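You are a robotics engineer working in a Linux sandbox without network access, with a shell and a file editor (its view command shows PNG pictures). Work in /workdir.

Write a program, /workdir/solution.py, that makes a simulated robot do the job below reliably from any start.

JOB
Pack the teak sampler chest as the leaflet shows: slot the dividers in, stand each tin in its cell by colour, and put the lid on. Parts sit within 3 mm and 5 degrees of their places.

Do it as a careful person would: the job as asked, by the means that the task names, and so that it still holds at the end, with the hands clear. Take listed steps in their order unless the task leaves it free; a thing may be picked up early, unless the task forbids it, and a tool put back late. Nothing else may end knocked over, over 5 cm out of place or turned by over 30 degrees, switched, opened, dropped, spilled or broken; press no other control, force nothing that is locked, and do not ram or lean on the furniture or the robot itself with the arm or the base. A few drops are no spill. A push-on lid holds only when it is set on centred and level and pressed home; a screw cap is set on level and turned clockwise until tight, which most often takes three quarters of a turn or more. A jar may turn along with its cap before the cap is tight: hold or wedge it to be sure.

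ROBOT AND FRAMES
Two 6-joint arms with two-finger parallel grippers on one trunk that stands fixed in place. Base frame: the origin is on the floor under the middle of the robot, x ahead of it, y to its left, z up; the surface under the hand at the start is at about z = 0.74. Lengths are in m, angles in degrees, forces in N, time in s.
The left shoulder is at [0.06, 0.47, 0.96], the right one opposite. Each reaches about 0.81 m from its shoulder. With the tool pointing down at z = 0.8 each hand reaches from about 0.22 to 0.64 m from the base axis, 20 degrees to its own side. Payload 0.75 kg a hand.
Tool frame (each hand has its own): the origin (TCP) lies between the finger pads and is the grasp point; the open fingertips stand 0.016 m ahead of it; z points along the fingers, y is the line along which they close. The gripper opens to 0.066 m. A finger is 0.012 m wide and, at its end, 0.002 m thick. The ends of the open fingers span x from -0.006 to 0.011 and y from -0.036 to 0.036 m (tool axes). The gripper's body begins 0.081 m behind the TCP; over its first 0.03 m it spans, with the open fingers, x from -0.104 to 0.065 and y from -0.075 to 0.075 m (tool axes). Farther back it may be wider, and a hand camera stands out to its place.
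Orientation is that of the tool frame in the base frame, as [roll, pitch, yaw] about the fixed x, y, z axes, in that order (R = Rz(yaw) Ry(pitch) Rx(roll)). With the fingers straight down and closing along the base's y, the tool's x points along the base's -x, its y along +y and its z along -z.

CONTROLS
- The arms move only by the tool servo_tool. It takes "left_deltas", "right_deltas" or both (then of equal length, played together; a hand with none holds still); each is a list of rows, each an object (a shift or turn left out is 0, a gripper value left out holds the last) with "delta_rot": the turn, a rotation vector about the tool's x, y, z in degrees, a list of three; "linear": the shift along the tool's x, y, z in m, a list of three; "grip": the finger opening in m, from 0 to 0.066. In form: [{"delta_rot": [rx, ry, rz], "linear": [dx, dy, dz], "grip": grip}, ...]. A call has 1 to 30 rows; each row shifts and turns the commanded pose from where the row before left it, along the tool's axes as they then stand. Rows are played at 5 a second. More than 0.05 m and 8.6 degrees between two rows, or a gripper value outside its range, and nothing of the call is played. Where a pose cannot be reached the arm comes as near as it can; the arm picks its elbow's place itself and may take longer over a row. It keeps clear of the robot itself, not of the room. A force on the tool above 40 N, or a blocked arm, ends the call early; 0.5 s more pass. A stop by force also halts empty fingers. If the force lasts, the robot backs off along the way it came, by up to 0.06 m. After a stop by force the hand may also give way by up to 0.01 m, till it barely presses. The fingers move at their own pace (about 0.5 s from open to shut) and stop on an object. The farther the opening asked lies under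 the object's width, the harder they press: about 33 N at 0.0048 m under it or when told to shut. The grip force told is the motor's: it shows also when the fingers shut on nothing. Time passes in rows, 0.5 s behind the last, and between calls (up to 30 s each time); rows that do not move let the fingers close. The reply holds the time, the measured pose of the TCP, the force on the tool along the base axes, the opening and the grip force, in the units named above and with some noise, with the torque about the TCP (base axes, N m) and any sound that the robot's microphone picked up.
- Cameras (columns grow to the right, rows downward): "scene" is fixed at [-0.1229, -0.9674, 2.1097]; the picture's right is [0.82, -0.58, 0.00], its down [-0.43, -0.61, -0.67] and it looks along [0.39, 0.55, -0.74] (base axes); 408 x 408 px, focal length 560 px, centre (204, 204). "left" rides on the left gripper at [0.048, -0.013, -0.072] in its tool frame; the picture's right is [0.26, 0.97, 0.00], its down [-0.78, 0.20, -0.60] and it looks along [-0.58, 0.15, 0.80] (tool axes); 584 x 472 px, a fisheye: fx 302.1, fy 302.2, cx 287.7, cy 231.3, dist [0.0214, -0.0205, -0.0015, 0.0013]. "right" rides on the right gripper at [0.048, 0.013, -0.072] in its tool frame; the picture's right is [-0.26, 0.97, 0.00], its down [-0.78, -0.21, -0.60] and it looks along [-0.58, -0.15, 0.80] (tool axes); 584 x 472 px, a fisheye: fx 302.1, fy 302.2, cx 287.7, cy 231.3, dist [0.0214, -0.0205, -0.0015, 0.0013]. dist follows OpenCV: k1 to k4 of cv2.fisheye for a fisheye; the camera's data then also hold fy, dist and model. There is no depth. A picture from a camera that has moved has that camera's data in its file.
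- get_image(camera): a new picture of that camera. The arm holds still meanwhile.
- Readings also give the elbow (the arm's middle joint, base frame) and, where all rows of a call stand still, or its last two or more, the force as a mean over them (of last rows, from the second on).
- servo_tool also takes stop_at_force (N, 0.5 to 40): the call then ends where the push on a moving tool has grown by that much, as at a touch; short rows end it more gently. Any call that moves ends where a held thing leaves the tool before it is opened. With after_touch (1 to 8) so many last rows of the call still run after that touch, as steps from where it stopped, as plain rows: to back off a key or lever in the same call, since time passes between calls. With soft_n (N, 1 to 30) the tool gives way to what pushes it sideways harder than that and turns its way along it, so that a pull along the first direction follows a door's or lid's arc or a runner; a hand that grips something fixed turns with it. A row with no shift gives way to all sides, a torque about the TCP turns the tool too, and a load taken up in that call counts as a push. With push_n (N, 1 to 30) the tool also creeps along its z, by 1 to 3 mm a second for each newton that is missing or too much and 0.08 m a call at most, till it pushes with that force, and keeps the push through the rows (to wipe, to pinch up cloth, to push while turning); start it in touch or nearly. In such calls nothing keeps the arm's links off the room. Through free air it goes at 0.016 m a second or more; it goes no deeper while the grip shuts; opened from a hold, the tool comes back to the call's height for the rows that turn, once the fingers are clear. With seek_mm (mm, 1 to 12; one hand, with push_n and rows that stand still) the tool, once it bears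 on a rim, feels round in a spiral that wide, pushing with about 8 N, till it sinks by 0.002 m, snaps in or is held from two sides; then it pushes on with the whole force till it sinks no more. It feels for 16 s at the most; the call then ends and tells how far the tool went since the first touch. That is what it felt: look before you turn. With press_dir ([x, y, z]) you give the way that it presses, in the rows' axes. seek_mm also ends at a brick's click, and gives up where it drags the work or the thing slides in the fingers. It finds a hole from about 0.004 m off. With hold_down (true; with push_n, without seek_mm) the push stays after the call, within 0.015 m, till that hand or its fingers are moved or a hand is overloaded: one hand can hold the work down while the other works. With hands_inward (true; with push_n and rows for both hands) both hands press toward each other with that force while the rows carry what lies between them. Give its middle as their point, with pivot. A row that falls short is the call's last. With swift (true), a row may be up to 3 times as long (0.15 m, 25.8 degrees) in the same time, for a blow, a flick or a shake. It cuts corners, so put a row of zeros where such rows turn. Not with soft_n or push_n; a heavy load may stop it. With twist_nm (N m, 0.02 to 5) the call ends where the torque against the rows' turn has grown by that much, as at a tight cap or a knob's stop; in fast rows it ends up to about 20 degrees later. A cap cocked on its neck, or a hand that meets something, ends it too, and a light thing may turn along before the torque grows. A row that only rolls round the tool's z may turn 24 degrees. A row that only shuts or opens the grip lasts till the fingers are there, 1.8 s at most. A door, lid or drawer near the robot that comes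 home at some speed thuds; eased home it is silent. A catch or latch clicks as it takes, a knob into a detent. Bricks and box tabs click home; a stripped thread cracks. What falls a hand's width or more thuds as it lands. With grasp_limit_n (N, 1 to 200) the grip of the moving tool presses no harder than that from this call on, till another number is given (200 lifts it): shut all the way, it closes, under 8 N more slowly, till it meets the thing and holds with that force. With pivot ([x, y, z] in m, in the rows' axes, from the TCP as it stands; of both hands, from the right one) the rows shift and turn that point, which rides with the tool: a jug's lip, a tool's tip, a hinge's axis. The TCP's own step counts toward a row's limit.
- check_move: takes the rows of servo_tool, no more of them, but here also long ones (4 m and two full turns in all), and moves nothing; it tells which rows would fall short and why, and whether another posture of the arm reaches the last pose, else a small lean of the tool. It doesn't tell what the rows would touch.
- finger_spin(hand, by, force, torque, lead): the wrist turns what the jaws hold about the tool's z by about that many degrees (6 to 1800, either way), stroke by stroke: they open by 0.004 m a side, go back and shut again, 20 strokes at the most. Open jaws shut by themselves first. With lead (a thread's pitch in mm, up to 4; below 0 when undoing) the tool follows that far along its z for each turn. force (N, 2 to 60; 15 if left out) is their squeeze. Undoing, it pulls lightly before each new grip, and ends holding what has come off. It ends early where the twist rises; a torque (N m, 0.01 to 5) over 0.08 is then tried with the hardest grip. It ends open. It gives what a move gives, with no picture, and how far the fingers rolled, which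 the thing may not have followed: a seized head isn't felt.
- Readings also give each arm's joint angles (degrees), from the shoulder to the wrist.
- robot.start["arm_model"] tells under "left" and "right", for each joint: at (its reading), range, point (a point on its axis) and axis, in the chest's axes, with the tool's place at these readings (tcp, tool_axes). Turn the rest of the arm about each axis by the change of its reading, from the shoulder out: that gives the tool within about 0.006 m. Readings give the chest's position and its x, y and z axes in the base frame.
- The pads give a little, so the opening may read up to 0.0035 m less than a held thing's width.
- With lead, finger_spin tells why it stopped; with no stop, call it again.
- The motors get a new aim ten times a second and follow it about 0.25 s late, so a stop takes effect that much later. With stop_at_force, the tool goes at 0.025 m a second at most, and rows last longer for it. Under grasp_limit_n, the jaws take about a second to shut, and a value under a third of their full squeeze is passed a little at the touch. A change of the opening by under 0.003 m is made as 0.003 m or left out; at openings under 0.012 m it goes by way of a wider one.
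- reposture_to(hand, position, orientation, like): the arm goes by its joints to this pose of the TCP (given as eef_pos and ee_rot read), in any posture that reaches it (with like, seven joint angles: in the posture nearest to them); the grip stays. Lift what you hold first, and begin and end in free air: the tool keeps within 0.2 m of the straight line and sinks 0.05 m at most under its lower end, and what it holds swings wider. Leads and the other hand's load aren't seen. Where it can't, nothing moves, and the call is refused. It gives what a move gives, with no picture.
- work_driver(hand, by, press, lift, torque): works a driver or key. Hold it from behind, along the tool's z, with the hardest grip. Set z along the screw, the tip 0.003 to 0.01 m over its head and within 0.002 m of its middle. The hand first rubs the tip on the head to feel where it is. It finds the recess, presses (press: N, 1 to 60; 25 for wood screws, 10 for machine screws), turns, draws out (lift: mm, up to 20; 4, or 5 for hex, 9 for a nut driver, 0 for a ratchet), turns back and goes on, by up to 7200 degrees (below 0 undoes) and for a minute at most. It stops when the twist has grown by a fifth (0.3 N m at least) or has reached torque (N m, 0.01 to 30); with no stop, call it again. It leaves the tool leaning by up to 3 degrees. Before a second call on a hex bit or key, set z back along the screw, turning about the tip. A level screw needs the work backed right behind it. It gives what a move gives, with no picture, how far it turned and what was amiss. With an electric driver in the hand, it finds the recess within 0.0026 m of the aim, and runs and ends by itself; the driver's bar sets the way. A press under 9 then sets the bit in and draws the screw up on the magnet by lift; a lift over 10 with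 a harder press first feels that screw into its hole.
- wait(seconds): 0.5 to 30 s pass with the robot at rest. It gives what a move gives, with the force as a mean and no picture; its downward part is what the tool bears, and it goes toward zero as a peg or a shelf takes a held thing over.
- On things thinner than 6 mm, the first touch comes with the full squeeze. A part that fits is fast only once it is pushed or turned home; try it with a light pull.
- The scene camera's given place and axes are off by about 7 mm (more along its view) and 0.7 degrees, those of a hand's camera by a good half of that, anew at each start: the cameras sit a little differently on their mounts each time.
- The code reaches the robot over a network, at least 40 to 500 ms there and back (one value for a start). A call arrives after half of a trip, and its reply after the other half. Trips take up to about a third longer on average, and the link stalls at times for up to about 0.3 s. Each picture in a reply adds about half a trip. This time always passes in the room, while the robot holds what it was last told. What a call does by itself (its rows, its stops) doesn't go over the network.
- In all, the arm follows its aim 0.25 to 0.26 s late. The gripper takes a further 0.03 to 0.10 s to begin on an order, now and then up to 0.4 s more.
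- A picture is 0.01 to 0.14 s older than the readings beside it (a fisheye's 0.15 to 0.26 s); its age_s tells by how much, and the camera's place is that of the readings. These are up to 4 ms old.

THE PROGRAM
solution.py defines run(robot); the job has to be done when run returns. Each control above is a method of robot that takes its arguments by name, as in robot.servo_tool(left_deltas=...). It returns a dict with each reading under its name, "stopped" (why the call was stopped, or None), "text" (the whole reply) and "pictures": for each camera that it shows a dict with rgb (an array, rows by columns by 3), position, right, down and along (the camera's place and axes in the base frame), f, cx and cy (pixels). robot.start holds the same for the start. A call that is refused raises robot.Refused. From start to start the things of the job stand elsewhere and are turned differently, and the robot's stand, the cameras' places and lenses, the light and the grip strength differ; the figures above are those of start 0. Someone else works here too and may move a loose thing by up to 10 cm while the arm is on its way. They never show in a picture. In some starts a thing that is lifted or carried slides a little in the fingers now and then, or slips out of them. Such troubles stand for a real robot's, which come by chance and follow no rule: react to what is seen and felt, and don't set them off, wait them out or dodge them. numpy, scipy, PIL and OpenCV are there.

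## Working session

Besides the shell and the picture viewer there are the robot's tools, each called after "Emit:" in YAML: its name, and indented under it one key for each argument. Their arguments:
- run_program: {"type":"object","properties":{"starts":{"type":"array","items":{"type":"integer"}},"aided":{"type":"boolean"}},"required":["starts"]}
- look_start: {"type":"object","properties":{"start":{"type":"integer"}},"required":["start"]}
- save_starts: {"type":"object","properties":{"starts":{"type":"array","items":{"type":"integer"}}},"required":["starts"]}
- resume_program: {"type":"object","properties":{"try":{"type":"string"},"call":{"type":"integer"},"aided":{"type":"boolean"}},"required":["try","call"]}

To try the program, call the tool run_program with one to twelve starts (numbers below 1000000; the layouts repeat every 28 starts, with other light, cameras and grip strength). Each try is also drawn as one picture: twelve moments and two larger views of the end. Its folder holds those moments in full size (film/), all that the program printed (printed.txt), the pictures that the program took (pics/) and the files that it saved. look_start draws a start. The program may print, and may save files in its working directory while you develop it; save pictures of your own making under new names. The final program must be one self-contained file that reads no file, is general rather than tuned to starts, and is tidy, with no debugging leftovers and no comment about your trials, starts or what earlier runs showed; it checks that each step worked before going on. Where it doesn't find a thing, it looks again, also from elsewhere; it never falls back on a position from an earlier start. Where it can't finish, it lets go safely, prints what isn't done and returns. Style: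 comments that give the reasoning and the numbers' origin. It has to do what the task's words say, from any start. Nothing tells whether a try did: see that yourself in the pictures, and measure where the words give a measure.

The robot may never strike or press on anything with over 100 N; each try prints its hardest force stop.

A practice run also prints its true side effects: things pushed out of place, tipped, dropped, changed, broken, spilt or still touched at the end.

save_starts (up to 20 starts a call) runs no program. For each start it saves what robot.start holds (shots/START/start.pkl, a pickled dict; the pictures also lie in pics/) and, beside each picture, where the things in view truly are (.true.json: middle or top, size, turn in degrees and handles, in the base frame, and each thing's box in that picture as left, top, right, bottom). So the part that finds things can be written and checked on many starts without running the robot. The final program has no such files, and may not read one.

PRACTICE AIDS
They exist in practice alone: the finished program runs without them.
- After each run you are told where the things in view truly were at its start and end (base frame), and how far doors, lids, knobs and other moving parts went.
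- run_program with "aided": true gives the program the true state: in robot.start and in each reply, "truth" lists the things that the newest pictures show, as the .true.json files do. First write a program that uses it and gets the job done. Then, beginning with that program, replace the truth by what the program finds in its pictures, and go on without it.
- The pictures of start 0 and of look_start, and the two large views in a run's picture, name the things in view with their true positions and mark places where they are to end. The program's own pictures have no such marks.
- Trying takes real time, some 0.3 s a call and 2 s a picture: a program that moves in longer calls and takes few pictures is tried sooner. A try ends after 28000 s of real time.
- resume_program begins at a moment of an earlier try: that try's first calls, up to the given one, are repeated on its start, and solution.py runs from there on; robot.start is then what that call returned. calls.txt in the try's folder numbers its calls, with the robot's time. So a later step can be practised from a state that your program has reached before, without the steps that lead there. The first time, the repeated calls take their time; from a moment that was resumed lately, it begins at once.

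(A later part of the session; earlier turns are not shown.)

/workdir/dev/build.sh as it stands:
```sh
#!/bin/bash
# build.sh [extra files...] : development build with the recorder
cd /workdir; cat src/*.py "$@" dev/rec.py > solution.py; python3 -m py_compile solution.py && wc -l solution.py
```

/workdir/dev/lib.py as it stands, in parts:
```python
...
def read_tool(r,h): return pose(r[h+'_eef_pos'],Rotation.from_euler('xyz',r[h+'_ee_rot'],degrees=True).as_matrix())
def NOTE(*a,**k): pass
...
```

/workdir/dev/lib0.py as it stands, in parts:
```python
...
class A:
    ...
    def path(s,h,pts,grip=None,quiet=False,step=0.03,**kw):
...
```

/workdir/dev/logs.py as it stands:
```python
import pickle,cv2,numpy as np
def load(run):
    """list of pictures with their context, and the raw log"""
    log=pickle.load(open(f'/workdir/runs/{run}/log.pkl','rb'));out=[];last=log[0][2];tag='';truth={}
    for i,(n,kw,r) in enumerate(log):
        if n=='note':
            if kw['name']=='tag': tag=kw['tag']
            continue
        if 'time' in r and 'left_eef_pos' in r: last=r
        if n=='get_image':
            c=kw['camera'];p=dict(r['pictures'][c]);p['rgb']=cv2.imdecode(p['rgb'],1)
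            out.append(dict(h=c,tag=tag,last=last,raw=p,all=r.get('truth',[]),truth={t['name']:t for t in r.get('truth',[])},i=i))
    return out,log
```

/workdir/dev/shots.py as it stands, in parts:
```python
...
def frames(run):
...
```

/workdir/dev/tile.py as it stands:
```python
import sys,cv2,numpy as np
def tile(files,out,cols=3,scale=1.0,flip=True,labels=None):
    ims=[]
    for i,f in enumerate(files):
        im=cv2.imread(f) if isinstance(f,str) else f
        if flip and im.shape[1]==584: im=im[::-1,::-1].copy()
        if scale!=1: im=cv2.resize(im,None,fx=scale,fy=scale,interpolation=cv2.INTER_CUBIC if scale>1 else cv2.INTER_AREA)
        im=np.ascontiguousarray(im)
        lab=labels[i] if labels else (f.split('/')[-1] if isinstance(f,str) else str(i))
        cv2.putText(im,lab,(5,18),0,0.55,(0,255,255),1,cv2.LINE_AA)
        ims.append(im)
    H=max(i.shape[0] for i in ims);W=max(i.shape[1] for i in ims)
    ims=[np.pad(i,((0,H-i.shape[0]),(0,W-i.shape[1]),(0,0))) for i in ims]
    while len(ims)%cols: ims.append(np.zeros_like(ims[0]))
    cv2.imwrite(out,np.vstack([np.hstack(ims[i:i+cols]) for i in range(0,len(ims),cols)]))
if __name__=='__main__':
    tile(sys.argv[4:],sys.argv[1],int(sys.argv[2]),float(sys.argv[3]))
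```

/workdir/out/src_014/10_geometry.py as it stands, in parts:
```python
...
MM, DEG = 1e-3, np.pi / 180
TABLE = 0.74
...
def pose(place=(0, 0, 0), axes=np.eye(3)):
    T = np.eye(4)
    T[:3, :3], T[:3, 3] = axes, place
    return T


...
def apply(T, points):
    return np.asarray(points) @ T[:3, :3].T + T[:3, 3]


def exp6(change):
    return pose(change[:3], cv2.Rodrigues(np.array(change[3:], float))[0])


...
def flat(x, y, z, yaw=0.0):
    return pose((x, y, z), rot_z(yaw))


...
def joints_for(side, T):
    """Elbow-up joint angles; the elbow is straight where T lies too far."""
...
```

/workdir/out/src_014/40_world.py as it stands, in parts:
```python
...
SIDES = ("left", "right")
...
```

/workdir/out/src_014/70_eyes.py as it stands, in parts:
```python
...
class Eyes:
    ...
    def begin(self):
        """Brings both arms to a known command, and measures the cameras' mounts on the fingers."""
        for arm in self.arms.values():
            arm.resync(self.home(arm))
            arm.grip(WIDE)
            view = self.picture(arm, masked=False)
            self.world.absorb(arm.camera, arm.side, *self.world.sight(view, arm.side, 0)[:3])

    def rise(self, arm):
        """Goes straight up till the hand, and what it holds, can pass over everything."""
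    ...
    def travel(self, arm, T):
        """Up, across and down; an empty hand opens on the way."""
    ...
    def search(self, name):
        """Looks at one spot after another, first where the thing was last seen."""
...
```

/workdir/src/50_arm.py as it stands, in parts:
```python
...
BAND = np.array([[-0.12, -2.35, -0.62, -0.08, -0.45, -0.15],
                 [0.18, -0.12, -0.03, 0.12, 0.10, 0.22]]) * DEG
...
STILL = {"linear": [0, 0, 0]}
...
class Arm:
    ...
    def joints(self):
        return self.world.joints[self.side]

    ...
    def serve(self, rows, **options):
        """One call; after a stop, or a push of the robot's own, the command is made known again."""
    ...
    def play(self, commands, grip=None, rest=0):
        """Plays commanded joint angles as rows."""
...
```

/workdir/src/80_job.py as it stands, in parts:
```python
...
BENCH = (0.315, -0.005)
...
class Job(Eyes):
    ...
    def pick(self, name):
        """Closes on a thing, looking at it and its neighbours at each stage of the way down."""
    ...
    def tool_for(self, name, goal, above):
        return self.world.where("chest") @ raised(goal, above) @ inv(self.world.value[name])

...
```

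```bash
cd /workdir/dev && python3 story.py '015_start10' hm 244 268 | cut -c1-200; python3 - <<'EOF'
import sys;sys.path.insert(0,'/workdir/dev')
from shots import *
F=frames('015_start10')
for c in range(244,270):
    if c in F and 'state' in F[c]:
        f=F[c];s=f['state'];t=f['truth'];W=s['where']
        if 'smoked tin' in t and 'teak chest' in t:
            rel=(np.array(t['smoked tin']['centre'])-t['teak chest']['centre'])*1000
            est=(apply(W['black tin'],[0,0,.029])-apply(W['chest'],[0,0,.024]))*1000
            G=s['value']['black tin']
            print(c,f['h'],'true',rel.round(1),t['smoked tin']['tilt'],'est',est.round(1),'inhand',(apply(G,[0,0,.043])*1000).round(1),[(e['thing'][:5],round(float(e['sighting']['share']),2),int(e['sighting']['points'])) for e in f['see'] if e['sighting']][:2],'chest',(W['chest'][:3,3]*1000).round(1), 'play',np.degrees(s['value']['right','play']).round(2))
EOF
```

```text
== 015_start10
244   gripped 44.0 miss 2.5 0.3
245     move r 6 way [-0.   -8.33 -4.7   0.04 13.03 -0.07] miss [ 0.12  0.02 -0.57 -0.02  0.25  0.04]
246 carry black tin
247     move r 17 way [ 48.84  19.28 -32.92  -0.39  12.97  16.24] miss [ 0.23  0.14  0.05 -0.14 -0.03  0.4 ]
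249     move r 4 way [-0.12  0.98  3.48 -0.36 -5.   -0.26] miss [ 0.06  0.38 -0.39 -0.25  0.3   0.24]
250     move r 1 way [-0.06 -0.17  1.31  0.25 -1.89 -0.21] miss [-0.    0.03 -0.31 -0.1   0.05  0.11]
251   hover 6.4 entry [ 0.31 -0.07] [ 0.09  0.09 -0.09] miss [0.31 0.07]
252     move r 3 way [0.   1.28 0.   0.   0.   0.  ] miss [-0.14  0.19  0.36  0.05 -0.18 -0.24]
253   dipped to 35.6: 26.9 [-2.3 -2.9 26.3 -0.4  0.9  0. ]
254     move r 4 way [ 0.2   1.31  1.6  -0.15 -3.9   0.33] miss [ 0.09  0.47 -0.58 -0.17  0.45  0.17]
255     move r 1 way [-0.09 -0.53  0.84  0.18 -1.16 -0.16] miss [ 0.08  0.54 -0.47 -0.05  0.13  0.1 ]
256   hover 2.4 entry [0.72 1.37] [ 0.12 -0.28  0.03] miss [0.72 1.37]
257     move r 1 way [-0.11 -0.29 -0.02  0.05  0.31 -0.09] miss [ 0.03  0.22  0.58  0.09 -0.01 -0.13]
258   hover 0.2 entry [-2.53 -0.58] [0.01 0.17 0.11] miss [2.53 0.58]
259     move r 1 way [-0.03  0.   -0.79 -0.1   0.23  0.11] miss [ 0.07 -0.04 -1.26 -0.1   0.86  0.28]
260   hover 10.4 entry [1.9  0.71] [-0.26  0.23 -0.22] miss [1.9  0.71]
261     move r 1 way [-0.02 -0.25  1.53  0.12 -1.07 -0.26] miss [-0.    0.17 -0.35  0.04  0.13  0.18]
262   hover 5.2 entry [0.98 0.48] [-0.1   0.06 -0.13] miss [0.98 0.48]
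263     move r 3 way [0.  0.8 0.  0.  0.  0. ] miss [-0.12 -0.34  0.72  0.05 -0.67 -0.23]
264   dipped to 0.0: -2.8 [ 0.1 -0.9 -2.9 -0.   0.3  0. ]
266     move r 5 way [ 0.   -3.97 -3.47  0.05  7.44 -0.14] miss [-0.22  0.64 -1.31  0.07  0.64 -0.23]
267     move r 3 way [  4.23 -12.52  15.11   0.94  -1.29 -12.66] miss [ 0.03  0.13 -0.33  0.07 -0.02 -0.25]
268   final [] [-2.4 -0.8 -0.1  0.  -0.   0. ]
268 SETBACK the black tin is not in its place
268 pick black tin left
246 right true [ 187. -386.   98.] 1 est [ 186.8 -388.2   96.6] inhand [ 2.5 -0.4 17.4] [('black', 0.73, 69)] chest [315.4  -3.6 740.1] play [ 0.    0.    0.   -0.12  0.   -0.02]
248 right true [24.  1. 93.] 1 est [24.7  1.  92.1] inhand [ 2.8 -0.4 17.1] [('chest', 0.69, 205), ('black', 0.73, 70)] chest [314.9  -4.6 740.1] play [ 0.   -0.02 -0.    0.04  0.15  0.  ]
251 right true [27.  2. 61.] 3 est [28.2  1.4 59.5] inhand [ 2.9 -0.4 16.9] [('chest', 0.74, 223), ('black', 0.72, 72)] chest [315.1  -4.1 740.1] play [-0.   -0.    0.01  0.07  0.06 -0.  ]
253 right true [26. -3. 45.] 1 est [26.7 -3.3 43.8] inhand [ 2.8 -0.4 17.1] [('chest', 0.69, 252), ('black', 0.74, 62)] chest [315.1  -4.1 740.1] play [-0.   -0.02  0.01  0.08  0.09 -0.  ]
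256 right true [26.  2. 21.] 2 est [27.2  2.  19.8] inhand [ 2.6 -0.3 17.2] [('chest', 0.82, 247), ('black', 0.69, 69)] chest [315.4  -3.8 740.1] play [ 0.01 -0.02  0.02  0.08  0.05 -0.01]
258 right true [24. -2. 19.] 2 est [25.2 -1.7 17.6] inhand [ 2.6 -0.3 17.2] [('chest', 0.76, 258), ('black', 0.66, 70)] chest [315.5  -3.7 740.1] play [ 0.01 -0.02  0.02  0.07  0.04  0.01]
260 right true [29.  4. 30.] 1 est [30.   4.5 27.9] inhand [ 2.4 -0.4 17.4] [('chest', 0.77, 258), ('black', 0.72, 70)] chest [315.5  -3.6 740.1] play [-0.01 -0.02  0.02  0.05 -0.03  0.02]
262 right true [27.  2. 24.] 1 est [28.5  2.3 22.6] inhand [ 2.3 -0.4 17.6] [('chest', 0.76, 257), ('black', 0.7, 67)] chest [315.6  -3.6 740.1] play [-0.   -0.02  0.01  0.01 -0.05  0.02]
264 right true [26. -1. 17.] 0 est [27.6 -0.8 14.5] inhand [ 2.  -0.6 17.9] [('chest', 0.82, 246), ('black', 0.63, 70)] chest [316.   -3.5 740.1] play [ 0.   -0.02  0.01 -0.01 -0.02  0.02]
268 right true [26. -1. 17.] 0 est [25.3 -2.  17.3] inhand [ 1.9 25.3 55.3] [('chest', 0.77, 240), ('long ', 0.78, 106)] chest [316.   -3.6 740.1] play [ 0.   -0.05 -0.03  0.02  0.04 -0.  ]
```

```bash
cd /workdir/dev && cat lib.py | head -30; python3 - <<'EOF'
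import pickle
log=pickle.load(open('/workdir/runs/015_start10/log.pkl','rb'))
c=0
for n,kw,r in log[1:]:
    if n=='note':continue
    c+=1
    if 253<=c<=265: print(c,n,len(kw.get('right_deltas',[])),r.get('time'),r.get('right_eef_pos'),r.get('right_ee_rot'),r.get('right_joint angles'),r.get('right_contact_force'),r.get('pictures',{}).get('right',{}).get('age_s'), list(r.keys()) if c in(256,257) else '')
EOF
```

```text
import sys,os,glob,time,pickle
os.environ.setdefault('OPENBLAS_NUM_THREADS','1')
sys.path.insert(0,'/workdir/dev')
for _f in sorted(glob.glob('/workdir/src/*.py')): exec(compile(open(_f).read(),_f,'exec'))
from logs import load
from tile import tile
from scipy.optimize import least_squares
np.set_printoptions(suppress=True,linewidth=200,precision=2)
def show(v):
    if np.ndim(v)==2: v=log6(v)
    return f"{(v[:3]*1000).round(1)} {np.degrees(v[3:]).round(2)}"
def read_tool(r,h): return pose(r[h+'_eef_pos'],Rotation.from_euler('xyz',r[h+'_ee_rot'],degrees=True).as_matrix())
def NOTE(*a,**k): pass
def table_mode(rgbs):
    H=0
    for rgb in rgbs:
        a,b,l=colour_of(cv2.GaussianBlur(rgb.astype('f4'),(0,0),1.0));m=(l>80)&(a+b>.15)
        H=H+np.histogram2d(a[m],b[m],bins=40,range=[[-.1,.3],[.05,.45]])[0]
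    i,j=np.unravel_index(cv2.GaussianBlur(H,(0,0),1.5).argmax(),H.shape);return -.095+i*.01,.055+j*.01
def views(run):
    P,log=load(run);W={h:table_mode([p['raw']['rgb'] for p in P if p['h']==h][:3]) for h in {p['h'] for p in P}}
    for p in P: p['W']=W[p['h']]
    return P
def V(p): return View(p['h'],p['raw'],p['W'])
def true_pose(t): return flat(t['centre'][0],t['centre'][1],t['centre'][2]-t['size'][2]/2,t['yaw']*DEG)
def draw(view,items,sc=2,crop=None):
    """items: (pixels, colours)"""
    im=cv2.resize((255*(view.rgb[...,::-1].clip(0,255)*np.array([.85,1,1.1])/255.).clip(0,1)**.75).astype('u1'),None,fx=sc,fy=sc,interpolation=cv2.INTER_CUBIC)
    for px,cols in items:
        for u,c in zip(px,np.broadcast_to(cols,(len(px),3))):
253 get_image 0 None None None None None 0.185 
254 servo_tool 6 358.6 [0.3404, -0.0002, 0.8163] [-179.9, 1.3, -136.4] [59.3, 47.4, 0.0, 62.6, -0.5, 68.8, 15.9] [1.0, 0.4, 2.2] None 
255 servo_tool 3 359.9 [0.3409, 0.0014, 0.8145] [179.8, 1.9, -136.4] [59.3, 47.4, 0.0, 63.1, -0.3, 67.7, 15.7] [4.8, 9.8, -2.6] None 
256 get_image 0 None None None None None 0.186 ['stopped', 'text', 'taken', 'truth', 'pictures']
257 servo_tool 3 361.8 [0.3392, -0.0021, 0.8123] [179.9, 1.1, -136.3] [59.3, 47.4, 0.0, 63.6, -0.2, 68.0, 15.6] [6.7, 11.3, -2.6] None ['stopped', 'text', 'time', 'left_eef_pos', 'left_ee_rot', 'left_contact_force', 'left_mean force', 'left_ft_torque', 'left_grip_width', 'left_grasp_force', 'left_joint angles', 'left_elbow', 'right_eef_pos', 'right_ee_rot', 'right_contact_force', 'right_mean force', 'right_ft_torque', 'right_grip_width', 'right_grasp_force', 'right_joint angles', 'right_elbow', "right joints allow a turn about the tool's z of", 'chest position', 'chest axes', 'truth', 'pictures']
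258 get_image 0 None None None None None 0.165 
259 servo_tool 3 363.6 [0.3431, 0.0038, 0.8228] [179.8, 2.1, -136.6] [59.3, 47.3, 0.0, 61.6, -0.4, 69.0, 15.9] [-2.1, -4.9, -4.7] None 
260 get_image 0 None None None None None 0.177 
261 servo_tool 3 365.5 [0.3415, 0.0016, 0.8177] [179.7, 1.9, -136.6] [59.2, 47.3, 0.0, 62.7, -0.3, 68.1, 15.9] [5.9, 11.5, -1.6] None 
262 get_image 0 None None None None None 0.18 
263 servo_tool 5 367.7 [0.341, -0.0012, 0.8098] [179.8, 1.4, -136.5] [59.1, 47.7, 0.0, 63.6, -0.2, 67.4, 15.7] [-2.6, -1.4, 7.1] None 
264 get_image 0 None None None None None 0.158 
265 servo_tool 3 370.2 [0.3409, -0.0011, 0.8098] [179.8, 1.4, -136.5] [59.1, 47.7, 0.0, 63.5, -0.2, 67.4, 15.7] [-0.8, -0.9, -0.6] None 
```

```bash
cd /workdir/dev && cat > x_creep.py <<'EOF'


def run(robot):
    job = Job(robot)
    job.begin()
    job.search("chest")
    job.search("black tin")
    job.world.value["chest"] = flat(*BENCH, TABLE, np.pi / 2)
    plan = job.pick("black tin")
    arm = plan.arm
    job.rise(arm)
    job.travel(arm, job.tool_for("black tin", plan.goal, 0.03))
    base = arm.joints.copy()
    mid = BAND.mean(0)
    def step(d, polls=4):
        arm.play([base + mid + np.array(d) * DEG], rest=0)
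        out = [(arm.joints - base) / DEG]
        for _ in range(polls):
            arm.serve([STILL]); out.append((arm.joints - base) / DEG)
        NOTE("phase", text=f"cmd {d}\n" + "\n".join(str(o.round(2)) for o in out))
    step([0, 0, 0, 0, 0, 0], 2)
    for e in (0.3, 0.6, 0.9, 1.2, 0.9, 0.3, 0, -0.3, -0.6, 0.6, -0.6):
        step([0, 0, e, 0, 0, 0])
    step([0, 0, 0, 0, 0, 0], 1)
    for e in (0.3, 0.6, 1.2, 0.6, 0, -0.6, 0.6):
        step([e, 0, 0, e, e, e], 3)
    step([0, 0, 0, 0, 0, 0], 1)
    for e in (0.6, 1.2, 1.8, 0, -0.6, -1.2, -1.8, -2.4):
        step([0, e, 0, 0, 0, 0], 3)
EOF
./build.sh dev/x_creep.py
```

```text
1451 solution.py
```

Emit:
run_program:
  starts: [10]
  aided: true

```text
start 10: the program ran to its end; ended at 156 s after 145 calls; force stops 0; side effects: chest smoked is still touched; picture: runs/016_start10/film.png
truly, at the start (base frame, m): teak chest middle [0.571, -0.045, 0.764], turned -23.0 degrees; long divider middle [0.568, 0.209, 0.76], turned -4.0 degrees; short divider middle [0.571, 0.248, 0.76], turned -4.0 degrees; short divider middle [0.565, 0.169, 0.76], turned -4.0 degrees; ginger tin middle [0.581, -0.315, 0.773], turned -58.0 degrees; smoked tin middle [0.498, -0.39, 0.773], turned -92.0 degrees; rosella tin middle [0.584, -0.237, 0.773], turned -75.0 degrees; oolong tin middle [0.501, -0.312, 0.773], turned -109.0 degrees; jasmine tin middle [0.578, -0.393, 0.773], turned -41.0 degrees; pandan tin middle [0.504, -0.234, 0.773], turned -126.0 degrees; teak lid middle [0.578, 0.349, 0.775], turned -4.0 degrees; tin tray middle [0.541, -0.313, 0.746], turned -92.0 degrees; woodwork tray middle [0.573, 0.283, 0.747], turned -94.0 degrees
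truly, at the end (base frame, m): teak chest middle [0.571, -0.045, 0.764], turned -23.0 degrees; long divider middle [0.568, 0.209, 0.76], turned -4.0 degrees; short divider middle [0.571, 0.248, 0.76], turned -4.0 degrees; short divider middle [0.565, 0.169, 0.76], turned -4.0 degrees; ginger tin middle [0.581, -0.315, 0.773], turned -58.0 degrees; smoked tin middle [0.287, 0.002, 0.825], turned -58.0 degrees; rosella tin middle [0.584, -0.237, 0.773], turned -75.0 degrees; oolong tin middle [0.501, -0.312, 0.773], turned -109.0 degrees; jasmine tin middle [0.578, -0.393, 0.773], turned -41.0 degrees; pandan tin middle [0.504, -0.234, 0.773], turned -126.0 degrees; teak lid middle [0.578, 0.349, 0.775], turned -4.0 degrees; woodwork tray middle [0.573, 0.283, 0.747], turned -94.0 degrees; green t-shirt middle [0.517, 0.552, 0.777], its own corners (two of the hem, then the upper outer ends) [[0.507, 0.469, 0.742], [0.489, 0.559, 0.742], [0.618, 0.569, 0.741], [0.442, 0.495, 0.741]], the middle of its top edge [0.586, 0.64, 0.747], 17% lying open; tin tray middle [0.541, -0.313, 0.746], turned -92.0 degrees
```

```bash
cd /workdir/dev && python3 - <<'EOF'
import pickle,re,numpy as np
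np.set_printoptions(suppress=True,linewidth=200,precision=2)
for n,kw,r in pickle.load(open('/workdir/runs/016_start10/log.pkl','rb')):
    if n=='note' and kw['name']=='phase':
        t=kw['text']
        if t.startswith('cmd'):
            L=t.split('\n');A=np.array([[float(x) for x in l.strip('[] ').split()] for l in L[1:]]);d=eval(L[0][4:])
            print(d,' | '.join(f"j{j} "+' '.join(f"{x:.2f}" for x in A[:,j]) for j in range(6) if d[j] or np.ptp(A[:,j])>.05 or (j==2 and not any(d))))
        elif 'SET' in t or 'Trace' in t: print(t)
EOF
```

```text
[0, 0, 0, 0, 0, 0] j1 0.08 0.04 0.00 | j2 0.15 0.46 0.55 | j4 -0.01 -0.28 -0.33
[0, 0, 0.3, 0, 0, 0] j2 0.77 0.76 0.71 0.65 0.61 | j4 -0.25 -0.12 -0.08 0.00 0.03
[0, 0, 0.6, 0, 0, 0] j2 0.64 0.68 0.70 0.72 0.72 | j4 -0.07 -0.10 -0.11 -0.13 -0.13
[0, 0, 0.9, 0, 0, 0] j2 0.83 0.89 0.94 0.96 0.99 | j4 -0.22 -0.22 -0.24 -0.26 -0.28
[0, 0, 1.2, 0, 0, 0] j2 1.07 1.07 1.07 1.07 1.03 | j3 0.01 0.01 0.01 0.01 -0.09 | j5 0.02 0.02 0.02 0.02 0.10
[0, 0, 0.9, 0, 0, 0] j2 1.10 1.02 1.04 1.04 1.04 | j5 0.06 0.07 0.08 0.07 -0.02
[0, 0, 0.3, 0, 0, 0] j1 -0.06 -0.02 0.00 -0.03 -0.05 | j2 0.88 0.75 0.63 0.66 0.66 | j3 -0.06 -0.06 -0.06 -0.10 0.01 | j4 -0.38 -0.29 -0.19 -0.29 -0.30 | j5 0.01 0.02 0.01 0.04 -0.03
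[0, 0, 0, 0, 0, 0] j2 0.58 0.60 0.49 0.43 0.47 | j3 0.01 -0.03 -0.03 -0.03 -0.06 | j4 -0.24 -0.30 -0.22 -0.17 -0.27 | j5 -0.02 0.00 0.02 0.01 0.05
[0, 0, -0.3, 0, 0, 0] j1 -0.07 -0.02 0.00 -0.10 -0.07 | j2 0.04 -0.08 -0.19 -0.06 -0.16 | j4 -0.07 0.01 0.09 -0.03 0.04
[0, 0, -0.6, 0, 0, 0] j2 -0.25 -0.26 -0.41 -0.38 -0.47 | j3 -0.07 -0.11 -0.00 -0.04 -0.04 | j4 0.09 0.05 0.13 0.05 0.11 | j5 0.04 0.10 0.03 0.02 0.03
[0, 0, 0.6, 0, 0, 0] j1 -0.01 -0.09 -0.03 -0.05 -0.07 | j2 0.51 0.75 0.64 0.69 0.75 | j3 -0.03 -0.03 -0.10 -0.10 -0.10 | j4 -0.28 -0.43 -0.25 -0.29 -0.33 | j5 -0.01 -0.01 0.05 0.06 0.06
[0, 0, -0.6, 0, 0, 0] j2 0.20 0.12 -0.00 0.02 -0.07 | j3 -0.03 -0.07 -0.07 -0.10 -0.11 | j4 -0.21 -0.21 -0.11 -0.19 -0.12 | j5 0.03 0.06 0.08 0.10 0.10
[0, 0, 0, 0, 0, 0] j2 0.08 0.15
[0.3, 0, 0, 0.3, 0.3, 0.3] j0 0.14 0.16 0.16 0.18 | j2 0.20 0.19 0.15 0.13 | j3 0.34 0.34 0.34 0.34 | j4 0.21 0.22 0.25 0.27 | j5 0.02 0.04 0.05 0.06
[0.6, 0, 0, 0.6, 0.6, 0.6] j0 0.50 0.52 0.51 0.52 | j1 -0.09 -0.10 -0.04 -0.04 | j2 0.15 0.19 0.08 0.10 | j3 0.34 0.34 0.37 0.37 | j4 0.25 0.22 0.36 0.34 | j5 0.28 0.30 0.29 0.29
[1.2, 0, 0, 1.2, 1.2, 1.2] j0 1.10 1.12 1.11 1.12 | j1 -0.09 -0.11 -0.05 -0.06 | j2 0.20 0.24 0.13 0.15 | j3 0.96 0.96 0.99 0.99 | j4 0.59 0.58 0.72 0.71 | j5 1.07 1.09 1.08 1.09
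[0.6, 0, 0, 0.6, 0.6, 0.6] j0 0.86 0.84 0.83 0.82 | j3 0.55 0.55 0.55 0.55 | j4 0.41 0.41 0.41 0.39 | j5 0.97 0.95 0.95 0.93
[0, 0, 0, 0, 0, 0] j1 -0.09 -0.07 -0.07 -0.13 | j2 0.21 0.17 0.16 0.27 | j4 -0.25 -0.23 -0.21 -0.36
[-0.6, 0, 0, -0.6, -0.6, -0.6] j0 -0.35 -0.36 -0.36 -0.37 | j2 0.07 -0.10 -0.05 -0.17 | j3 -0.37 -0.37 -0.40 -0.40 | j4 -0.38 -0.27 -0.38 -0.29 | j5 -0.42 -0.43 -0.42 -0.43
[0.6, 0, 0, 0.6, 0.6, 0.6] j0 0.48 0.57 0.58 0.59 | j3 0.54 0.57 0.57 0.57 | j4 0.39 0.46 0.46 0.45 | j5 0.60 0.67 0.68 0.69
[0, 0, 0, 0, 0, 0] j1 -0.07 -0.13 | j2 -0.14 -0.03 | j4 0.27 0.12
[0, 0.6, 0, 0, 0, 0] j1 -0.08 -0.06 -0.05 -0.02 | j2 -0.05 -0.06 -0.07 -0.13 | j3 0.17 0.17 0.17 0.07 | j4 -0.02 -0.03 -0.04 0.02 | j5 -0.14 -0.15 -0.06 0.01
[0, 1.2, 0, 0, 0, 0] j1 0.27 0.27 0.28 0.37 | j2 -0.15 -0.10 -0.07 -0.19 | j3 0.14 0.14 0.14 0.07 | j4 -0.06 -0.11 -0.15 0.01
[0, 1.8, 0, 0, 0, 0] j1 1.16 1.21 1.23 1.25 | j2 -0.07 -0.13 -0.19 -0.24 | j4 -0.08 -0.06 -0.02 -0.00
[0, 0, 0, 0, 0, 0] j1 1.30 1.24 1.24 1.27 | j2 -0.70 -0.78 -0.86 -0.96 | j3 0.07 0.04 0.14 0.14 | j4 0.54 0.58 0.63 0.70 | j5 -0.05 -0.01 -0.09 -0.07
[0, -0.6, 0, 0, 0, 0] j1 1.20 1.15 1.15 1.08 | j2 -0.90 -0.85 -0.91 -0.85 | j4 0.62 0.62 0.68 0.59
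[0, -1.2, 0, 0, 0, 0] j1 0.56 0.53 0.51 0.46 | j2 -0.87 -0.91 -0.88 -0.92 | j4 0.50 0.57 0.57 0.65
[0, -1.8, 0, 0, 0, 0] j1 -0.03 -0.05 -0.09 -0.17 | j2 -0.80 -0.82 -0.86 -0.75 | j4 0.48 0.52 0.60 0.47 | j5 -0.11 -0.10 -0.04 -0.01
[0, -2.4, 0, 0, 0, 0] j1 -0.77 -0.79 -0.82 -0.92 | j2 -0.70 -0.69 -0.66 -0.52 | j4 0.49 0.50 0.50 0.36
```

```bash
cd /workdir/dev && cat > lagdata.py <<'EOF'
import sys;sys.path.insert(0,'/workdir/dev')
from lib import *
def lagdata(pattern):
    out=[]
    for d in sorted(glob.glob(f'/workdir/runs/{pattern}')):
        cmd={};q={};c=0;last=None
        for n,kw,r in pickle.load(open(d+'/log.pkl','rb')):
            if n=='note':
                if kw['name']=='move' and last is not None: last['way']=kw['way'];last['miss']=kw['miss']
                continue
            if n!='start': c+=1
            if n=='get_image': continue
            prev=dict(q)
            for h in SIDES: q[h]=joints_for(h,read_tool(r,h))
            if n=='reposture_to': cmd[kw['hand']]=pose(kw['position'],Rotation.from_euler('xyz',kw['orientation'],True).as_matrix())
            if n=='servo_tool':
                h='left' if 'left_deltas' in kw else 'right';before=joints_for(h,cmd[h]);path=[before]
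                for row in kw[h+'_deltas']:
                    cmd[h]=cmd[h]@exp6(np.r_[row.get('linear',[0,0,0]),np.array(row.get('delta_rot',[0,0,0]))*DEG]);path.append(joints_for(h,cmd[h]))
                last=dict(run=d.split('/')[-1],call=c,h=h,q=q[h],q0=prev[h],cmd=path[-1],cmd0=before,path=np.array(path),grip=r[h+'_grip_width'],force=r[h+'_grasp_force'],bad=bool(r['stopped']) or 'push_n' in kw,T=read_tool(r,h))
                out.append(last)
    return out
if __name__=='__main__':
    D=lagdata('015_*');pickle.dump(D,open('/workdir/out/lag.pkl','wb'));print(len(D))
EOF
python3 lagdata.py; python3 - <<'EOF'
import sys;sys.path.insert(0,'/workdir/dev')
from lib import *
D=[d for d in pickle.load(open('/workdir/out/lag.pkl','rb')) if not d['bad'] and 'way' in d]
lag=np.array([d['cmd']-d['q'] for d in D])/DEG;mv=np.array([d['q']-d['q0'] for d in D])/DEG;q=np.array([d['q'] for d in D])/DEG
tin=np.array([.041<d['grip']<.0455 and d['force']>4 for d in D]);empty=np.array([d['force']<2 for d in D]);z=np.array([d['T'][2,3] for d in D])
lastdir=np.array([[np.sign(next((s for s in np.diff(d['path'][:,j])[::-1] if abs(s)>1e-5),0)) for j in range(6)] for d in D])
for j in range(6):
  for nm,m0 in(('empty',empty),('tin',tin&(z>.815))):
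    for sz,(lo,hi) in(('small',(.25,2)),('big',(2,99))):
        m=m0&(abs(mv[:,j])>lo)&(abs(mv[:,j])<hi)&(np.sign(mv[:,j])==lastdir[:,j])
        X=np.c_[np.ones(len(D)),np.sign(mv[:,j]),(lag[:,1]+1.2)*(j!=1),(lag[:,2]+.3)*(j not in(2,))]
        if m.sum()<15: continue
        b=np.linalg.lstsq(X[m],lag[m,j],rcond=None)[0];b0=np.linalg.lstsq(X[m,:2],lag[m,j],rcond=None)[0]
        print(j,nm,sz,m.sum(),'const,dir,shoulderlag,elbowlag',b,'res',(lag[m,j]-X[m]@b).std().round(2),'without',(lag[m,j]-X[m,:2]@b0).std().round(2))
EOF
```

```text
3009
0 empty small 116 const,dir,shoulderlag,elbowlag [ 0.03  0.14 -0.02 -0.01] res 0.11 without 0.11
0 empty big 494 const,dir,shoulderlag,elbowlag [ 0.02  0.14 -0.02 -0.02] res 0.18 without 0.18
0 tin small 31 const,dir,shoulderlag,elbowlag [ 0.05  0.11  0.03 -0.01] res 0.11 without 0.11
0 tin big 70 const,dir,shoulderlag,elbowlag [ 0.08  0.08 -0.04 -0.05] res 0.13 without 0.14
1 empty small 232 const,dir,shoulderlag,elbowlag [-1.58  1.27  0.   -0.36] res 0.17 without 0.26
1 empty big 940 const,dir,shoulderlag,elbowlag [-1.32  0.95  0.   -0.1 ] res 0.51 without 0.51
1 tin small 182 const,dir,shoulderlag,elbowlag [-1.65  1.27  0.   -0.33] res 0.19 without 0.25
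1 tin big 143 const,dir,shoulderlag,elbowlag [-1.68  1.25  0.   -0.27] res 0.27 without 0.32
2 empty small 369 const,dir,shoulderlag,elbowlag [-0.43  0.48 -0.1   0.  ] res 0.42 without 0.43
2 empty big 815 const,dir,shoulderlag,elbowlag [-0.43  0.42 -0.15  0.  ] res 0.49 without 0.52
2 tin small 152 const,dir,shoulderlag,elbowlag [-0.34  0.39 -0.05  0.  ] res 0.38 without 0.38
2 tin big 168 const,dir,shoulderlag,elbowlag [-0.5   0.51 -0.19  0.  ] res 0.49 without 0.54
3 empty small 436 const,dir,shoulderlag,elbowlag [ 0.01  0.03  0.01 -0.  ] res 0.14 without 0.14
3 empty big 150 const,dir,shoulderlag,elbowlag [0.05 0.15 0.07 0.07] res 0.16 without 0.17
3 tin small 123 const,dir,shoulderlag,elbowlag [-0.04  0.03 -0.   -0.  ] res 0.16 without 0.16
4 empty small 207 const,dir,shoulderlag,elbowlag [-0.03  0.02 -0.01 -0.47] res 0.2 without 0.33
4 empty big 857 const,dir,shoulderlag,elbowlag [-0.06 -0.   -0.01 -0.55] res 0.2 without 0.36
4 tin small 112 const,dir,shoulderlag,elbowlag [-0.1  -0.02 -0.02 -0.58] res 0.18 without 0.3
4 tin big 222 const,dir,shoulderlag,elbowlag [-0.1  -0.06 -0.03 -0.63] res 0.17 without 0.34
5 empty small 355 const,dir,shoulderlag,elbowlag [-0.   0.1  0.  -0. ] res 0.2 without 0.2
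5 empty big 405 const,dir,shoulderlag,elbowlag [-0.    0.19 -0.01 -0.  ] res 0.23 without 0.23
5 tin small 88 const,dir,shoulderlag,elbowlag [ 0.06  0.03  0.02 -0.02] res 0.22 without 0.22
5 tin big 74 const,dir,shoulderlag,elbowlag [-0.05  0.15  0.   -0.02] res 0.22 without 0.22
```

```bash
cd /workdir/dev && python3 - <<'EOF'
import sys;sys.path.insert(0,'/workdir/dev')
from lib import *
A=pickle.load(open('/workdir/out/lag.pkl','rb'))
for d in A:
    if d['run']=='015_start10' and d['h']=='right' and 205<d['call']<470:
        print(d['call'],len(d['path'])-1,f"g{d['grip']*1000:.0f} z{d['T'][2,3]*1000:.0f}",'dcmd',((d['cmd']-d['cmd0'])/DEG)[[1,2,4]],'moved',((d['q']-d['q0'])/DEG)[[1,2,4]],'lag',((d['cmd']-d['q'])/DEG)[[1,2,4]])
EOF
```

```text
207 5 g66 z801 dcmd [ 2.31  1.45 -4.11] moved [ 2.39  1.28 -3.87] lag [-0.36  0.33 -0.76]
209 3 g44 z798 dcmd [0. 0. 0.] moved [ 0.09  0.44 -0.62] lag [-0.45 -0.11 -0.14]
210 8 g44 z877 dcmd [-8.17 -6.04 12.38] moved [-5.94 -4.92 11.75] lag [-2.67 -1.22  0.49]
212 20 g44 z878 dcmd [ 18.42 -30.5   14.75] moved [ 16.48 -31.37  15.48] lag [-0.73 -0.36 -0.24]
214 6 g44 z841 dcmd [-3.15  8.84 -8.02] moved [-0.79  8.75 -8.25] lag [-3.09 -0.26 -0.01]
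215 3 g44 z836 dcmd [-0.2   1.16 -1.49] moved [-0.52  1.91 -2.07] lag [-2.78 -1.01  0.57]
217 3 g44 z846 dcmd [ 0.1 -1.2  0.6] moved [-0.06 -1.67  1.19] lag [-2.62 -0.55 -0.02]
219 5 g44 z835 dcmd [3.17 0.   0.  ] moved [ 1.01  0.09 -0.25] lag [-0.46 -0.63  0.24]
221 6 g44 z808 dcmd [ 0.87  3.34 -4.75] moved [ 0.78  3.69 -4.79] lag [-0.38 -0.98  0.27]
222 3 g44 z808 dcmd [ 0.   -0.26 -0.6 ] moved [ 0.14 -0.29 -0.36] lag [-0.52 -0.95  0.03]
224 3 g44 z808 dcmd [-0.   -0.17  0.18] moved [ 0.    0.01 -0.05] lag [-0.52 -1.13  0.26]
226 3 g44 z810 dcmd [-0.   -0.28  0.16] moved [-0.1 -0.1  0.1] lag [-0.42 -1.32  0.32]
228 3 g44 z810 dcmd [-0.   -0.14  0.09] moved [ 0.01 -0.09 -0.02] lag [-0.43 -1.37  0.43]
230 5 g44 z808 dcmd [ 0.6 -0.   0. ] moved [ 0.72 -0.94  0.2 ] lag [-0.55 -0.43  0.23]
232 3 g61 z807 dcmd [0. 0. 0.] moved [ 0.09 -0.1   0.01] lag [-0.64 -0.34  0.22]
233 7 g61 z856 dcmd [-4.66 -5.87  7.98] moved [-2.11 -5.34  7.76] lag [-3.19 -0.86  0.44]
234 6 g66 z900 dcmd [-23.42  35.97  -7.78] moved [-23.95  35.57  -7.67] lag [-2.66 -0.46  0.33]
236 15 g66 z883 dcmd [-5.6  16.34 -9.07] moved [-8.25 17.47 -9.37] lag [-0.01 -1.59  0.64]
238 7 g66 z833 dcmd [ 4.78  3.93 -8.19] moved [ 5.01  2.36 -7.37] lag [-0.24 -0.03 -0.19]
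240 5 g66 z806 dcmd [ 3.26  0.86 -3.95] moved [ 2.96  0.84 -3.9 ] lag [ 0.06 -0.01 -0.24]
242 3 g66 z804 dcmd [ 0.08  0.05 -0.05] moved [ 0.07  0.21 -0.18] lag [ 0.07 -0.17 -0.11]
244 3 g44 z802 dcmd [0. 0. 0.] moved [ 0.17  0.18 -0.25] lag [-0.1  -0.34  0.14]
245 8 g44 z891 dcmd [-10.64  -5.57  13.26] moved [-8.31 -5.27 13.28] lag [-2.44 -0.65  0.12]
247 19 g44 z886 dcmd [ 21.6  -33.49  13.22] moved [ 19.42 -32.87  12.94] lag [-0.26 -1.26  0.4 ]
249 6 g44 z858 dcmd [ 1.08  4.57 -5.48] moved [ 1.37  3.09 -4.7 ] lag [-0.54  0.22 -0.38]
250 3 g44 z854 dcmd [-2.09  1.04 -1.68] moved [-0.14  1.   -1.84] lag [-2.5   0.25 -0.22]
252 5 g44 z838 dcmd [ 3.49 -0.    0.  ] moved [ 1.47  0.36 -0.18] lag [-0.47 -0.11 -0.05]
254 6 g44 z816 dcmd [ 1.5   1.75 -4.04] moved [ 1.78  1.02 -3.45] lag [-0.75  0.62 -0.64]
255 3 g44 z814 dcmd [-2.25  0.27 -0.71] moved [ 0.01  0.37 -1.03] lag [-3.01  0.51 -0.32]
257 3 g44 z812 dcmd [0.1  0.   0.97] moved [-0.07  0.56  0.3 ] lag [-2.84 -0.05  0.35]
259 3 g44 z823 dcmd [ 0.   -1.85  0.22] moved [-0.04 -2.04  1.09] lag [-2.81  0.14 -0.52]
261 3 g44 z818 dcmd [-0.13  1.62 -0.82] moved [-0.08  1.18 -0.93] lag [-2.86  0.59 -0.41]
263 5 g44 z810 dcmd [ 3.29  0.   -0.  ] moved [ 0.46  0.72 -0.67] lag [-0.03 -0.13  0.25]
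265 3 g61 z810 dcmd [0. 0. 0.] moved [ 0.01 -0.01  0.01] lag [-0.04 -0.11  0.25]
266 7 g61 z865 dcmd [-6.67 -4.29  7.37] moved [-3.33 -4.79  8.09] lag [-3.39  0.38 -0.47]
267 5 g66 z903 dcmd [-11.88  15.07  -1.14] moved [-12.39  14.79  -1.31] lag [-2.88  0.66 -0.3 ]
269 12 g66 z945 dcmd [-46.98  56.48  -8.9 ] moved [-48.    56.16  -8.99] lag [-1.86  0.98 -0.21]
315 12 g66 z888 dcmd [ 62.   -77.9   16.94] moved [ 60.95 -75.59  15.6 ] lag [-0.17 -1.68  0.92]
317 7 g66 z834 dcmd [ 2.6   6.74 -8.11] moved [ 3.21  4.52 -7.13] lag [-0.78  0.53 -0.06]
319 5 g66 z808 dcmd [ 1.98  1.71 -3.87] moved [ 1.96  1.58 -3.44] lag [-0.77  0.66 -0.49]
321 3 g66 z805 dcmd [-2.29  0.06 -0.16] moved [-0.14  0.73 -0.59] lag [-2.91 -0.   -0.06]
323 3 g66 z812 dcmd [-0.07 -1.56  0.53] moved [-0.1  -1.11  0.5 ] lag [-2.89 -0.45 -0.04]
325 3 g44 z814 dcmd [0. 0. 0.] moved [-0.14 -0.25 -0.01] lag [-2.75 -0.2  -0.03]
326 5 g44 z822 dcmd [-0.14 -1.22  1.25] moved [-0.09 -1.29  1.21] lag [-2.8  -0.13  0.01]
327 3 g44 z816 dcmd [ 0.    1.63 -1.15] moved [-0.04  1.15 -0.91] lag [-2.75  0.35 -0.23]
329 5 g44 z814 dcmd [ 2.58  0.   -0.  ] moved [ 0.17  0.11 -0.06] lag [-0.35  0.24 -0.17]
331 3 g62 z814 dcmd [0. 0. 0.] moved [ 0.01 -0.02  0.01] lag [-0.36  0.26 -0.18]
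332 7 g62 z870 dcmd [-6.11 -5.06  7.91] moved [-3.64 -4.03  7.52] lag [-2.83 -0.77  0.2 ]
333 5 g66 z904 dcmd [-13.67  19.34  -4.42] moved [-13.91  18.3   -4.01] lag [-2.59  0.27 -0.21]
335 13 g66 z882 dcmd [ 23.89 -36.69  13.88] moved [ 22.59 -37.08  13.82] lag [-1.29  0.67 -0.15]
337 7 g66 z829 dcmd [ 1.23  8.24 -8.72] moved [ 0.81  8.44 -8.75] lag [-0.88  0.48 -0.13]
339 5 g66 z803 dcmd [ 2.05  1.49 -3.41] moved [ 1.68  1.92 -3.51] lag [-0.51  0.04 -0.03]
341 3 g44 z798 dcmd [0. 0. 0.] moved [ 0.34  0.18 -0.12] lag [-0.85 -0.14  0.09]
342 8 g44 z884 dcmd [-6.25 -9.47 13.14] moved [-3.62 -9.54 13.36] lag [-3.48 -0.07 -0.13]
344 15 g44 z881 dcmd [-17.01  36.17 -17.2 ] moved [-19.36  36.29 -17.36] lag [-1.13 -0.19  0.03]
346 6 g44 z856 dcmd [ 1.74  3.62 -4.6 ] moved [ 1.03  3.25 -4.37] lag [-0.41  0.18 -0.2 ]
347 3 g44 z848 dcmd [ 0.55  0.67 -1.65] moved [ 0.62  0.56 -1.7 ] lag [-0.49  0.29 -0.16]
349 5 g44 z839 dcmd [ 1.19 -0.    0.  ] moved [ 0.95  0.23 -0.07] lag [-0.25  0.05 -0.09]
351 7 g44 z814 dcmd [ 1.85  1.73 -4.63] moved [ 2.19  1.34 -4.49] lag [-0.59  0.44 -0.23]
352 3 g44 z810 dcmd [ 0.    0.21 -0.67] moved [ 0.04  0.67 -1.02] lag [-0.63 -0.02  0.12]
354 3 g44 z813 dcmd [ 0.   -0.99  0.  ] moved [ 0.06 -0.77  0.37] lag [-0.69 -0.25 -0.25]
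356 5 g44 z806 dcmd [1.1 0.  0. ] moved [ 0.97 -0.27  0.02] lag [-0.56  0.02 -0.27]
358 3 g61 z806 dcmd [0. 0. 0.] moved [ 0.01  0.01 -0.05] lag [-0.57  0.01 -0.22]
359 7 g61 z861 dcmd [-6.98 -3.33  7.9 ] moved [-4.49 -3.3   7.91] lag [-3.06 -0.03 -0.22]
360 5 g66 z902 dcmd [-3.34 -2.6   6.32] moved [-3.25 -2.48  6.02] lag [-3.16 -0.15  0.08]
362 13 g66 z881 dcmd [-1.88 11.29 -7.24] moved [-4.33 11.61 -7.31] lag [-0.7  -0.47  0.15]
364 7 g66 z833 dcmd [ 4.54  3.56 -7.7 ] moved [ 4.03  3.24 -7.56] lag [-0.19 -0.15  0.02]
366 5 g66 z803 dcmd [ 3.18  0.69 -3.72] moved [ 3.29  0.61 -3.79] lag [-0.3  -0.07  0.08]
368 3 g44 z800 dcmd [0. 0. 0.] moved [ 0.34 -0.01  0.19] lag [-0.63 -0.05 -0.1 ]
369 8 g44 z887 dcmd [-10.09  -5.2   12.9 ] moved [-7.89 -4.67 12.53] lag [-2.84 -0.58  0.27]
371 19 g44 z883 dcmd [ 24.15 -38.87  15.96] moved [ 22.23 -39.35  16.53] lag [-0.92 -0.1  -0.3 ]
373 6 g44 z857 dcmd [ 0.38  5.25 -5.73] moved [ 0.59  3.93 -5.24] lag [-1.13  1.22 -0.79]
374 3 g44 z848 dcmd [-2.22  1.23 -1.91] moved [-0.18  2.07 -2.17] lag [-3.17  0.38 -0.53]
376 5 g44 z836 dcmd [ 3.34 -0.    0.  ] moved [ 1.1   0.33 -0.22] lag [-0.94  0.05 -0.3 ]
378 6 g44 z816 dcmd [ 1.18  2.3  -4.33] moved [ 1.04  1.96 -4.43] lag [-0.8   0.39 -0.2 ]
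379 3 g44 z813 dcmd [ 0.    0.29 -0.73] moved [ 0.06  0.36 -0.54] lag [-0.86  0.32 -0.4 ]
381 3 g44 z813 dcmd [ 0.   -0.88  0.39] moved [ 0.06  0.   -0.09] lag [-0.92 -0.57  0.08]
383 3 g44 z812 dcmd [ 0.   -0.19  0.18] moved [-0.02  0.1  -0.08] lag [-0.9  -0.86  0.34]
385 5 g44 z812 dcmd [ 0.66 -0.    0.  ] moved [ 0.04  0.02 -0.06] lag [-0.28 -0.88  0.4 ]
387 3 g44 z817 dcmd [-3.09  0.09  0.31] moved [-0.57  0.03  0.45] lag [-2.8  -0.83  0.26]
388 3 g44 z820 dcmd [ 3.46 -2.67  2.02] moved [ 1.15 -2.86  2.28] lag [-0.49 -0.63 -0.01]
390 5 g44 z808 dcmd [1.21 0.   0.  ] moved [ 1.31 -0.21 -0.12] lag [-0.59 -0.42  0.11]
392 4 g44 z813 dcmd [-3.17  0.99  0.04] moved [-0.45  0.    0.56] lag [-3.31  0.57 -0.41]
393 3 g44 z812 dcmd [-0.1   0.3  -1.12] moved [-0.17  0.4  -1.03] lag [-3.24  0.47 -0.5 ]
395 5 g44 z808 dcmd [ 3.17  0.   -0.  ] moved [ 0.06  0.83 -0.93] lag [-0.13 -0.36  0.43]
397 3 g61 z808 dcmd [0. 0. 0.] moved [ 0.05 -0.09  0.08] lag [-0.18 -0.26  0.35]
398 7 g61 z862 dcmd [-6.24 -4.49  7.27] moved [-3.05 -4.8   8.01] lag [-3.37  0.04 -0.39]
399 5 g66 z907 dcmd [-18.47  26.72  -6.8 ] moved [-19.28  26.5   -6.57] lag [-2.56  0.26 -0.63]
401 16 g66 z883 dcmd [ 9.11 -8.79  1.33] moved [ 7.43 -8.47  0.7 ] lag [-0.88 -0.05 -0.  ]
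403 7 g66 z833 dcmd [ 3.39  4.65 -7.77] moved [ 3.26  4.09 -7.55] lag [-0.74  0.5  -0.22]
405 5 g66 z804 dcmd [ 2.38  1.43 -3.79] moved [ 2.53  1.09 -3.61] lag [-0.89  0.84 -0.4 ]
407 3 g44 z802 dcmd [0. 0. 0.] moved [ 0.1   0.38 -0.38] lag [-0.99  0.46 -0.02]
408 8 g44 z887 dcmd [-8.33 -6.36 11.98] moved [-6.34 -5.51 11.86] lag [-2.97 -0.38  0.1 ]
410 22 g44 z884 dcmd [ 1.76  1.09 -0.18] moved [-0.17  1.   -0.12] lag [-1.05 -0.3   0.05]
412 6 g44 z857 dcmd [ 1.84  2.98 -4.05] moved [ 1.63  2.29 -3.92] lag [-0.84  0.39 -0.08]
413 3 g44 z851 dcmd [ 0.32  0.77 -1.6 ] moved [ 0.45  0.38 -1.19] lag [-0.97  0.78 -0.49]
415 5 g44 z837 dcmd [ 1.28 -0.    0.  ] moved [ 1.11  0.84 -0.55] lag [-0.8  -0.06  0.06]
417 6 g44 z816 dcmd [ 2.28 -0.38 -2.79] moved [ 2.66 -0.77 -1.99] lag [-1.19  0.33 -0.74]
418 3 g44 z811 dcmd [-2.1   1.12 -0.81] moved [ 0.06  0.89 -1.61] lag [-3.34  0.56  0.07]
420 3 g44 z817 dcmd [ 0.   -1.32  0.91] moved [-0.07 -0.95  1.2 ] lag [-3.28  0.19 -0.22]
422 3 g44 z817 dcmd [ 0.    0.76 -0.13] moved [-0.11  0.12 -0.  ] lag [-3.16  0.84 -0.35]
424 5 g44 z809 dcmd [3.26 0.   0.  ] moved [ 0.72  0.27 -0.23] lag [-0.62  0.57 -0.12]
426 3 g61 z809 dcmd [0. 0. 0.] moved [ 0.    0.02 -0.02] lag [-0.63  0.55 -0.1 ]
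427 7 g61 z863 dcmd [-6.71 -3.89  7.53] moved [-4.17 -3.15  7.38] lag [-3.17 -0.18  0.05]
428 5 g66 z901 dcmd [-8.55  8.39 -0.32] moved [-8.35  7.27 -0.18] lag [-3.37  0.94 -0.09]
430 11 g66 z882 dcmd [ 4.58 -0.84 -2.83] moved [ 1.73  0.85 -3.39] lag [-0.52 -0.76  0.47]
432 7 g66 z832 dcmd [ 3.92  4.32 -7.54] moved [ 4.13  2.84 -6.55] lag [-0.73  0.73 -0.52]
434 5 g66 z801 dcmd [ 2.68  1.15 -3.86] moved [ 2.85  1.23 -4.1 ] lag [-0.91  0.66 -0.28]
436 3 g44 z799 dcmd [0. 0. 0.] moved [ 0.14  0.14 -0.09] lag [-1.05  0.52 -0.19]
437 8 g44 z884 dcmd [-9.17 -5.74 12.32] moved [-6.92 -5.07 12.08] lag [-3.3  -0.15  0.05]
439 14 g44 z881 dcmd [-3.3  10.16 -4.45] moved [-5.94 10.91 -5.02] lag [-0.66 -0.9   0.62]
441 6 g44 z854 dcmd [ 2.5   2.55 -3.97] moved [ 2.65  1.17 -3.3 ] lag [-0.81  0.47 -0.05]
442 3 g44 z846 dcmd [ 0.5   0.64 -1.76] moved [ 0.58  0.66 -1.84] lag [-0.9   0.46  0.03]
444 5 g44 z838 dcmd [ 0.99 -0.    0.  ] moved [ 0.82  0.15 -0.15] lag [-0.73  0.31  0.18]
446 7 g44 z815 dcmd [ 2.5   0.95 -3.56] moved [ 2.45  0.73 -3.15] lag [-0.68  0.53 -0.23]
447 3 g44 z813 dcmd [ 0.08  0.2  -0.92] moved [ 0.15  0.2  -0.88] lag [-0.74  0.53 -0.26]
449 3 g44 z812 dcmd [0.   0.   0.03] moved [ 0.14 -0.09  0.16] lag [-0.88  0.62 -0.38]
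451 3 g44 z812 dcmd [ 0.   -0.   -0.07] moved [ 0.    0.08 -0.09] lag [-0.89  0.54 -0.36]
453 3 g44 z813 dcmd [ 0.   -1.05 -0.05] moved [-0.02 -0.36 -0.36] lag [-0.87 -0.15 -0.05]
455 3 g44 z812 dcmd [-2.41  1.27 -0.  ] moved [-0.02  0.33  0.23] lag [-3.27  0.79 -0.28]
457 5 g44 z807 dcmd [ 3.22 -0.    0.  ] moved [ 0.34  0.52 -0.35] lag [-0.38  0.26  0.07]
459 3 g61 z807 dcmd [0. 0. 0.] moved [-0.03  0.1  -0.07] lag [-0.35  0.16  0.15]
460 7 g61 z864 dcmd [-7.97 -3.16  7.92] moved [-5.29 -3.    8.13] lag [-3.04 -0.   -0.06]
461 5 g66 z904 dcmd [  4.27 -11.69   9.11] moved [  2.03 -11.54   9.11] lag [-0.8  -0.15 -0.06]
463 12 g66 z941 dcmd [-49.6   57.85  -9.66] moved [-48.07  57.31 -10.68] lag [-2.32  0.39  0.96]
```

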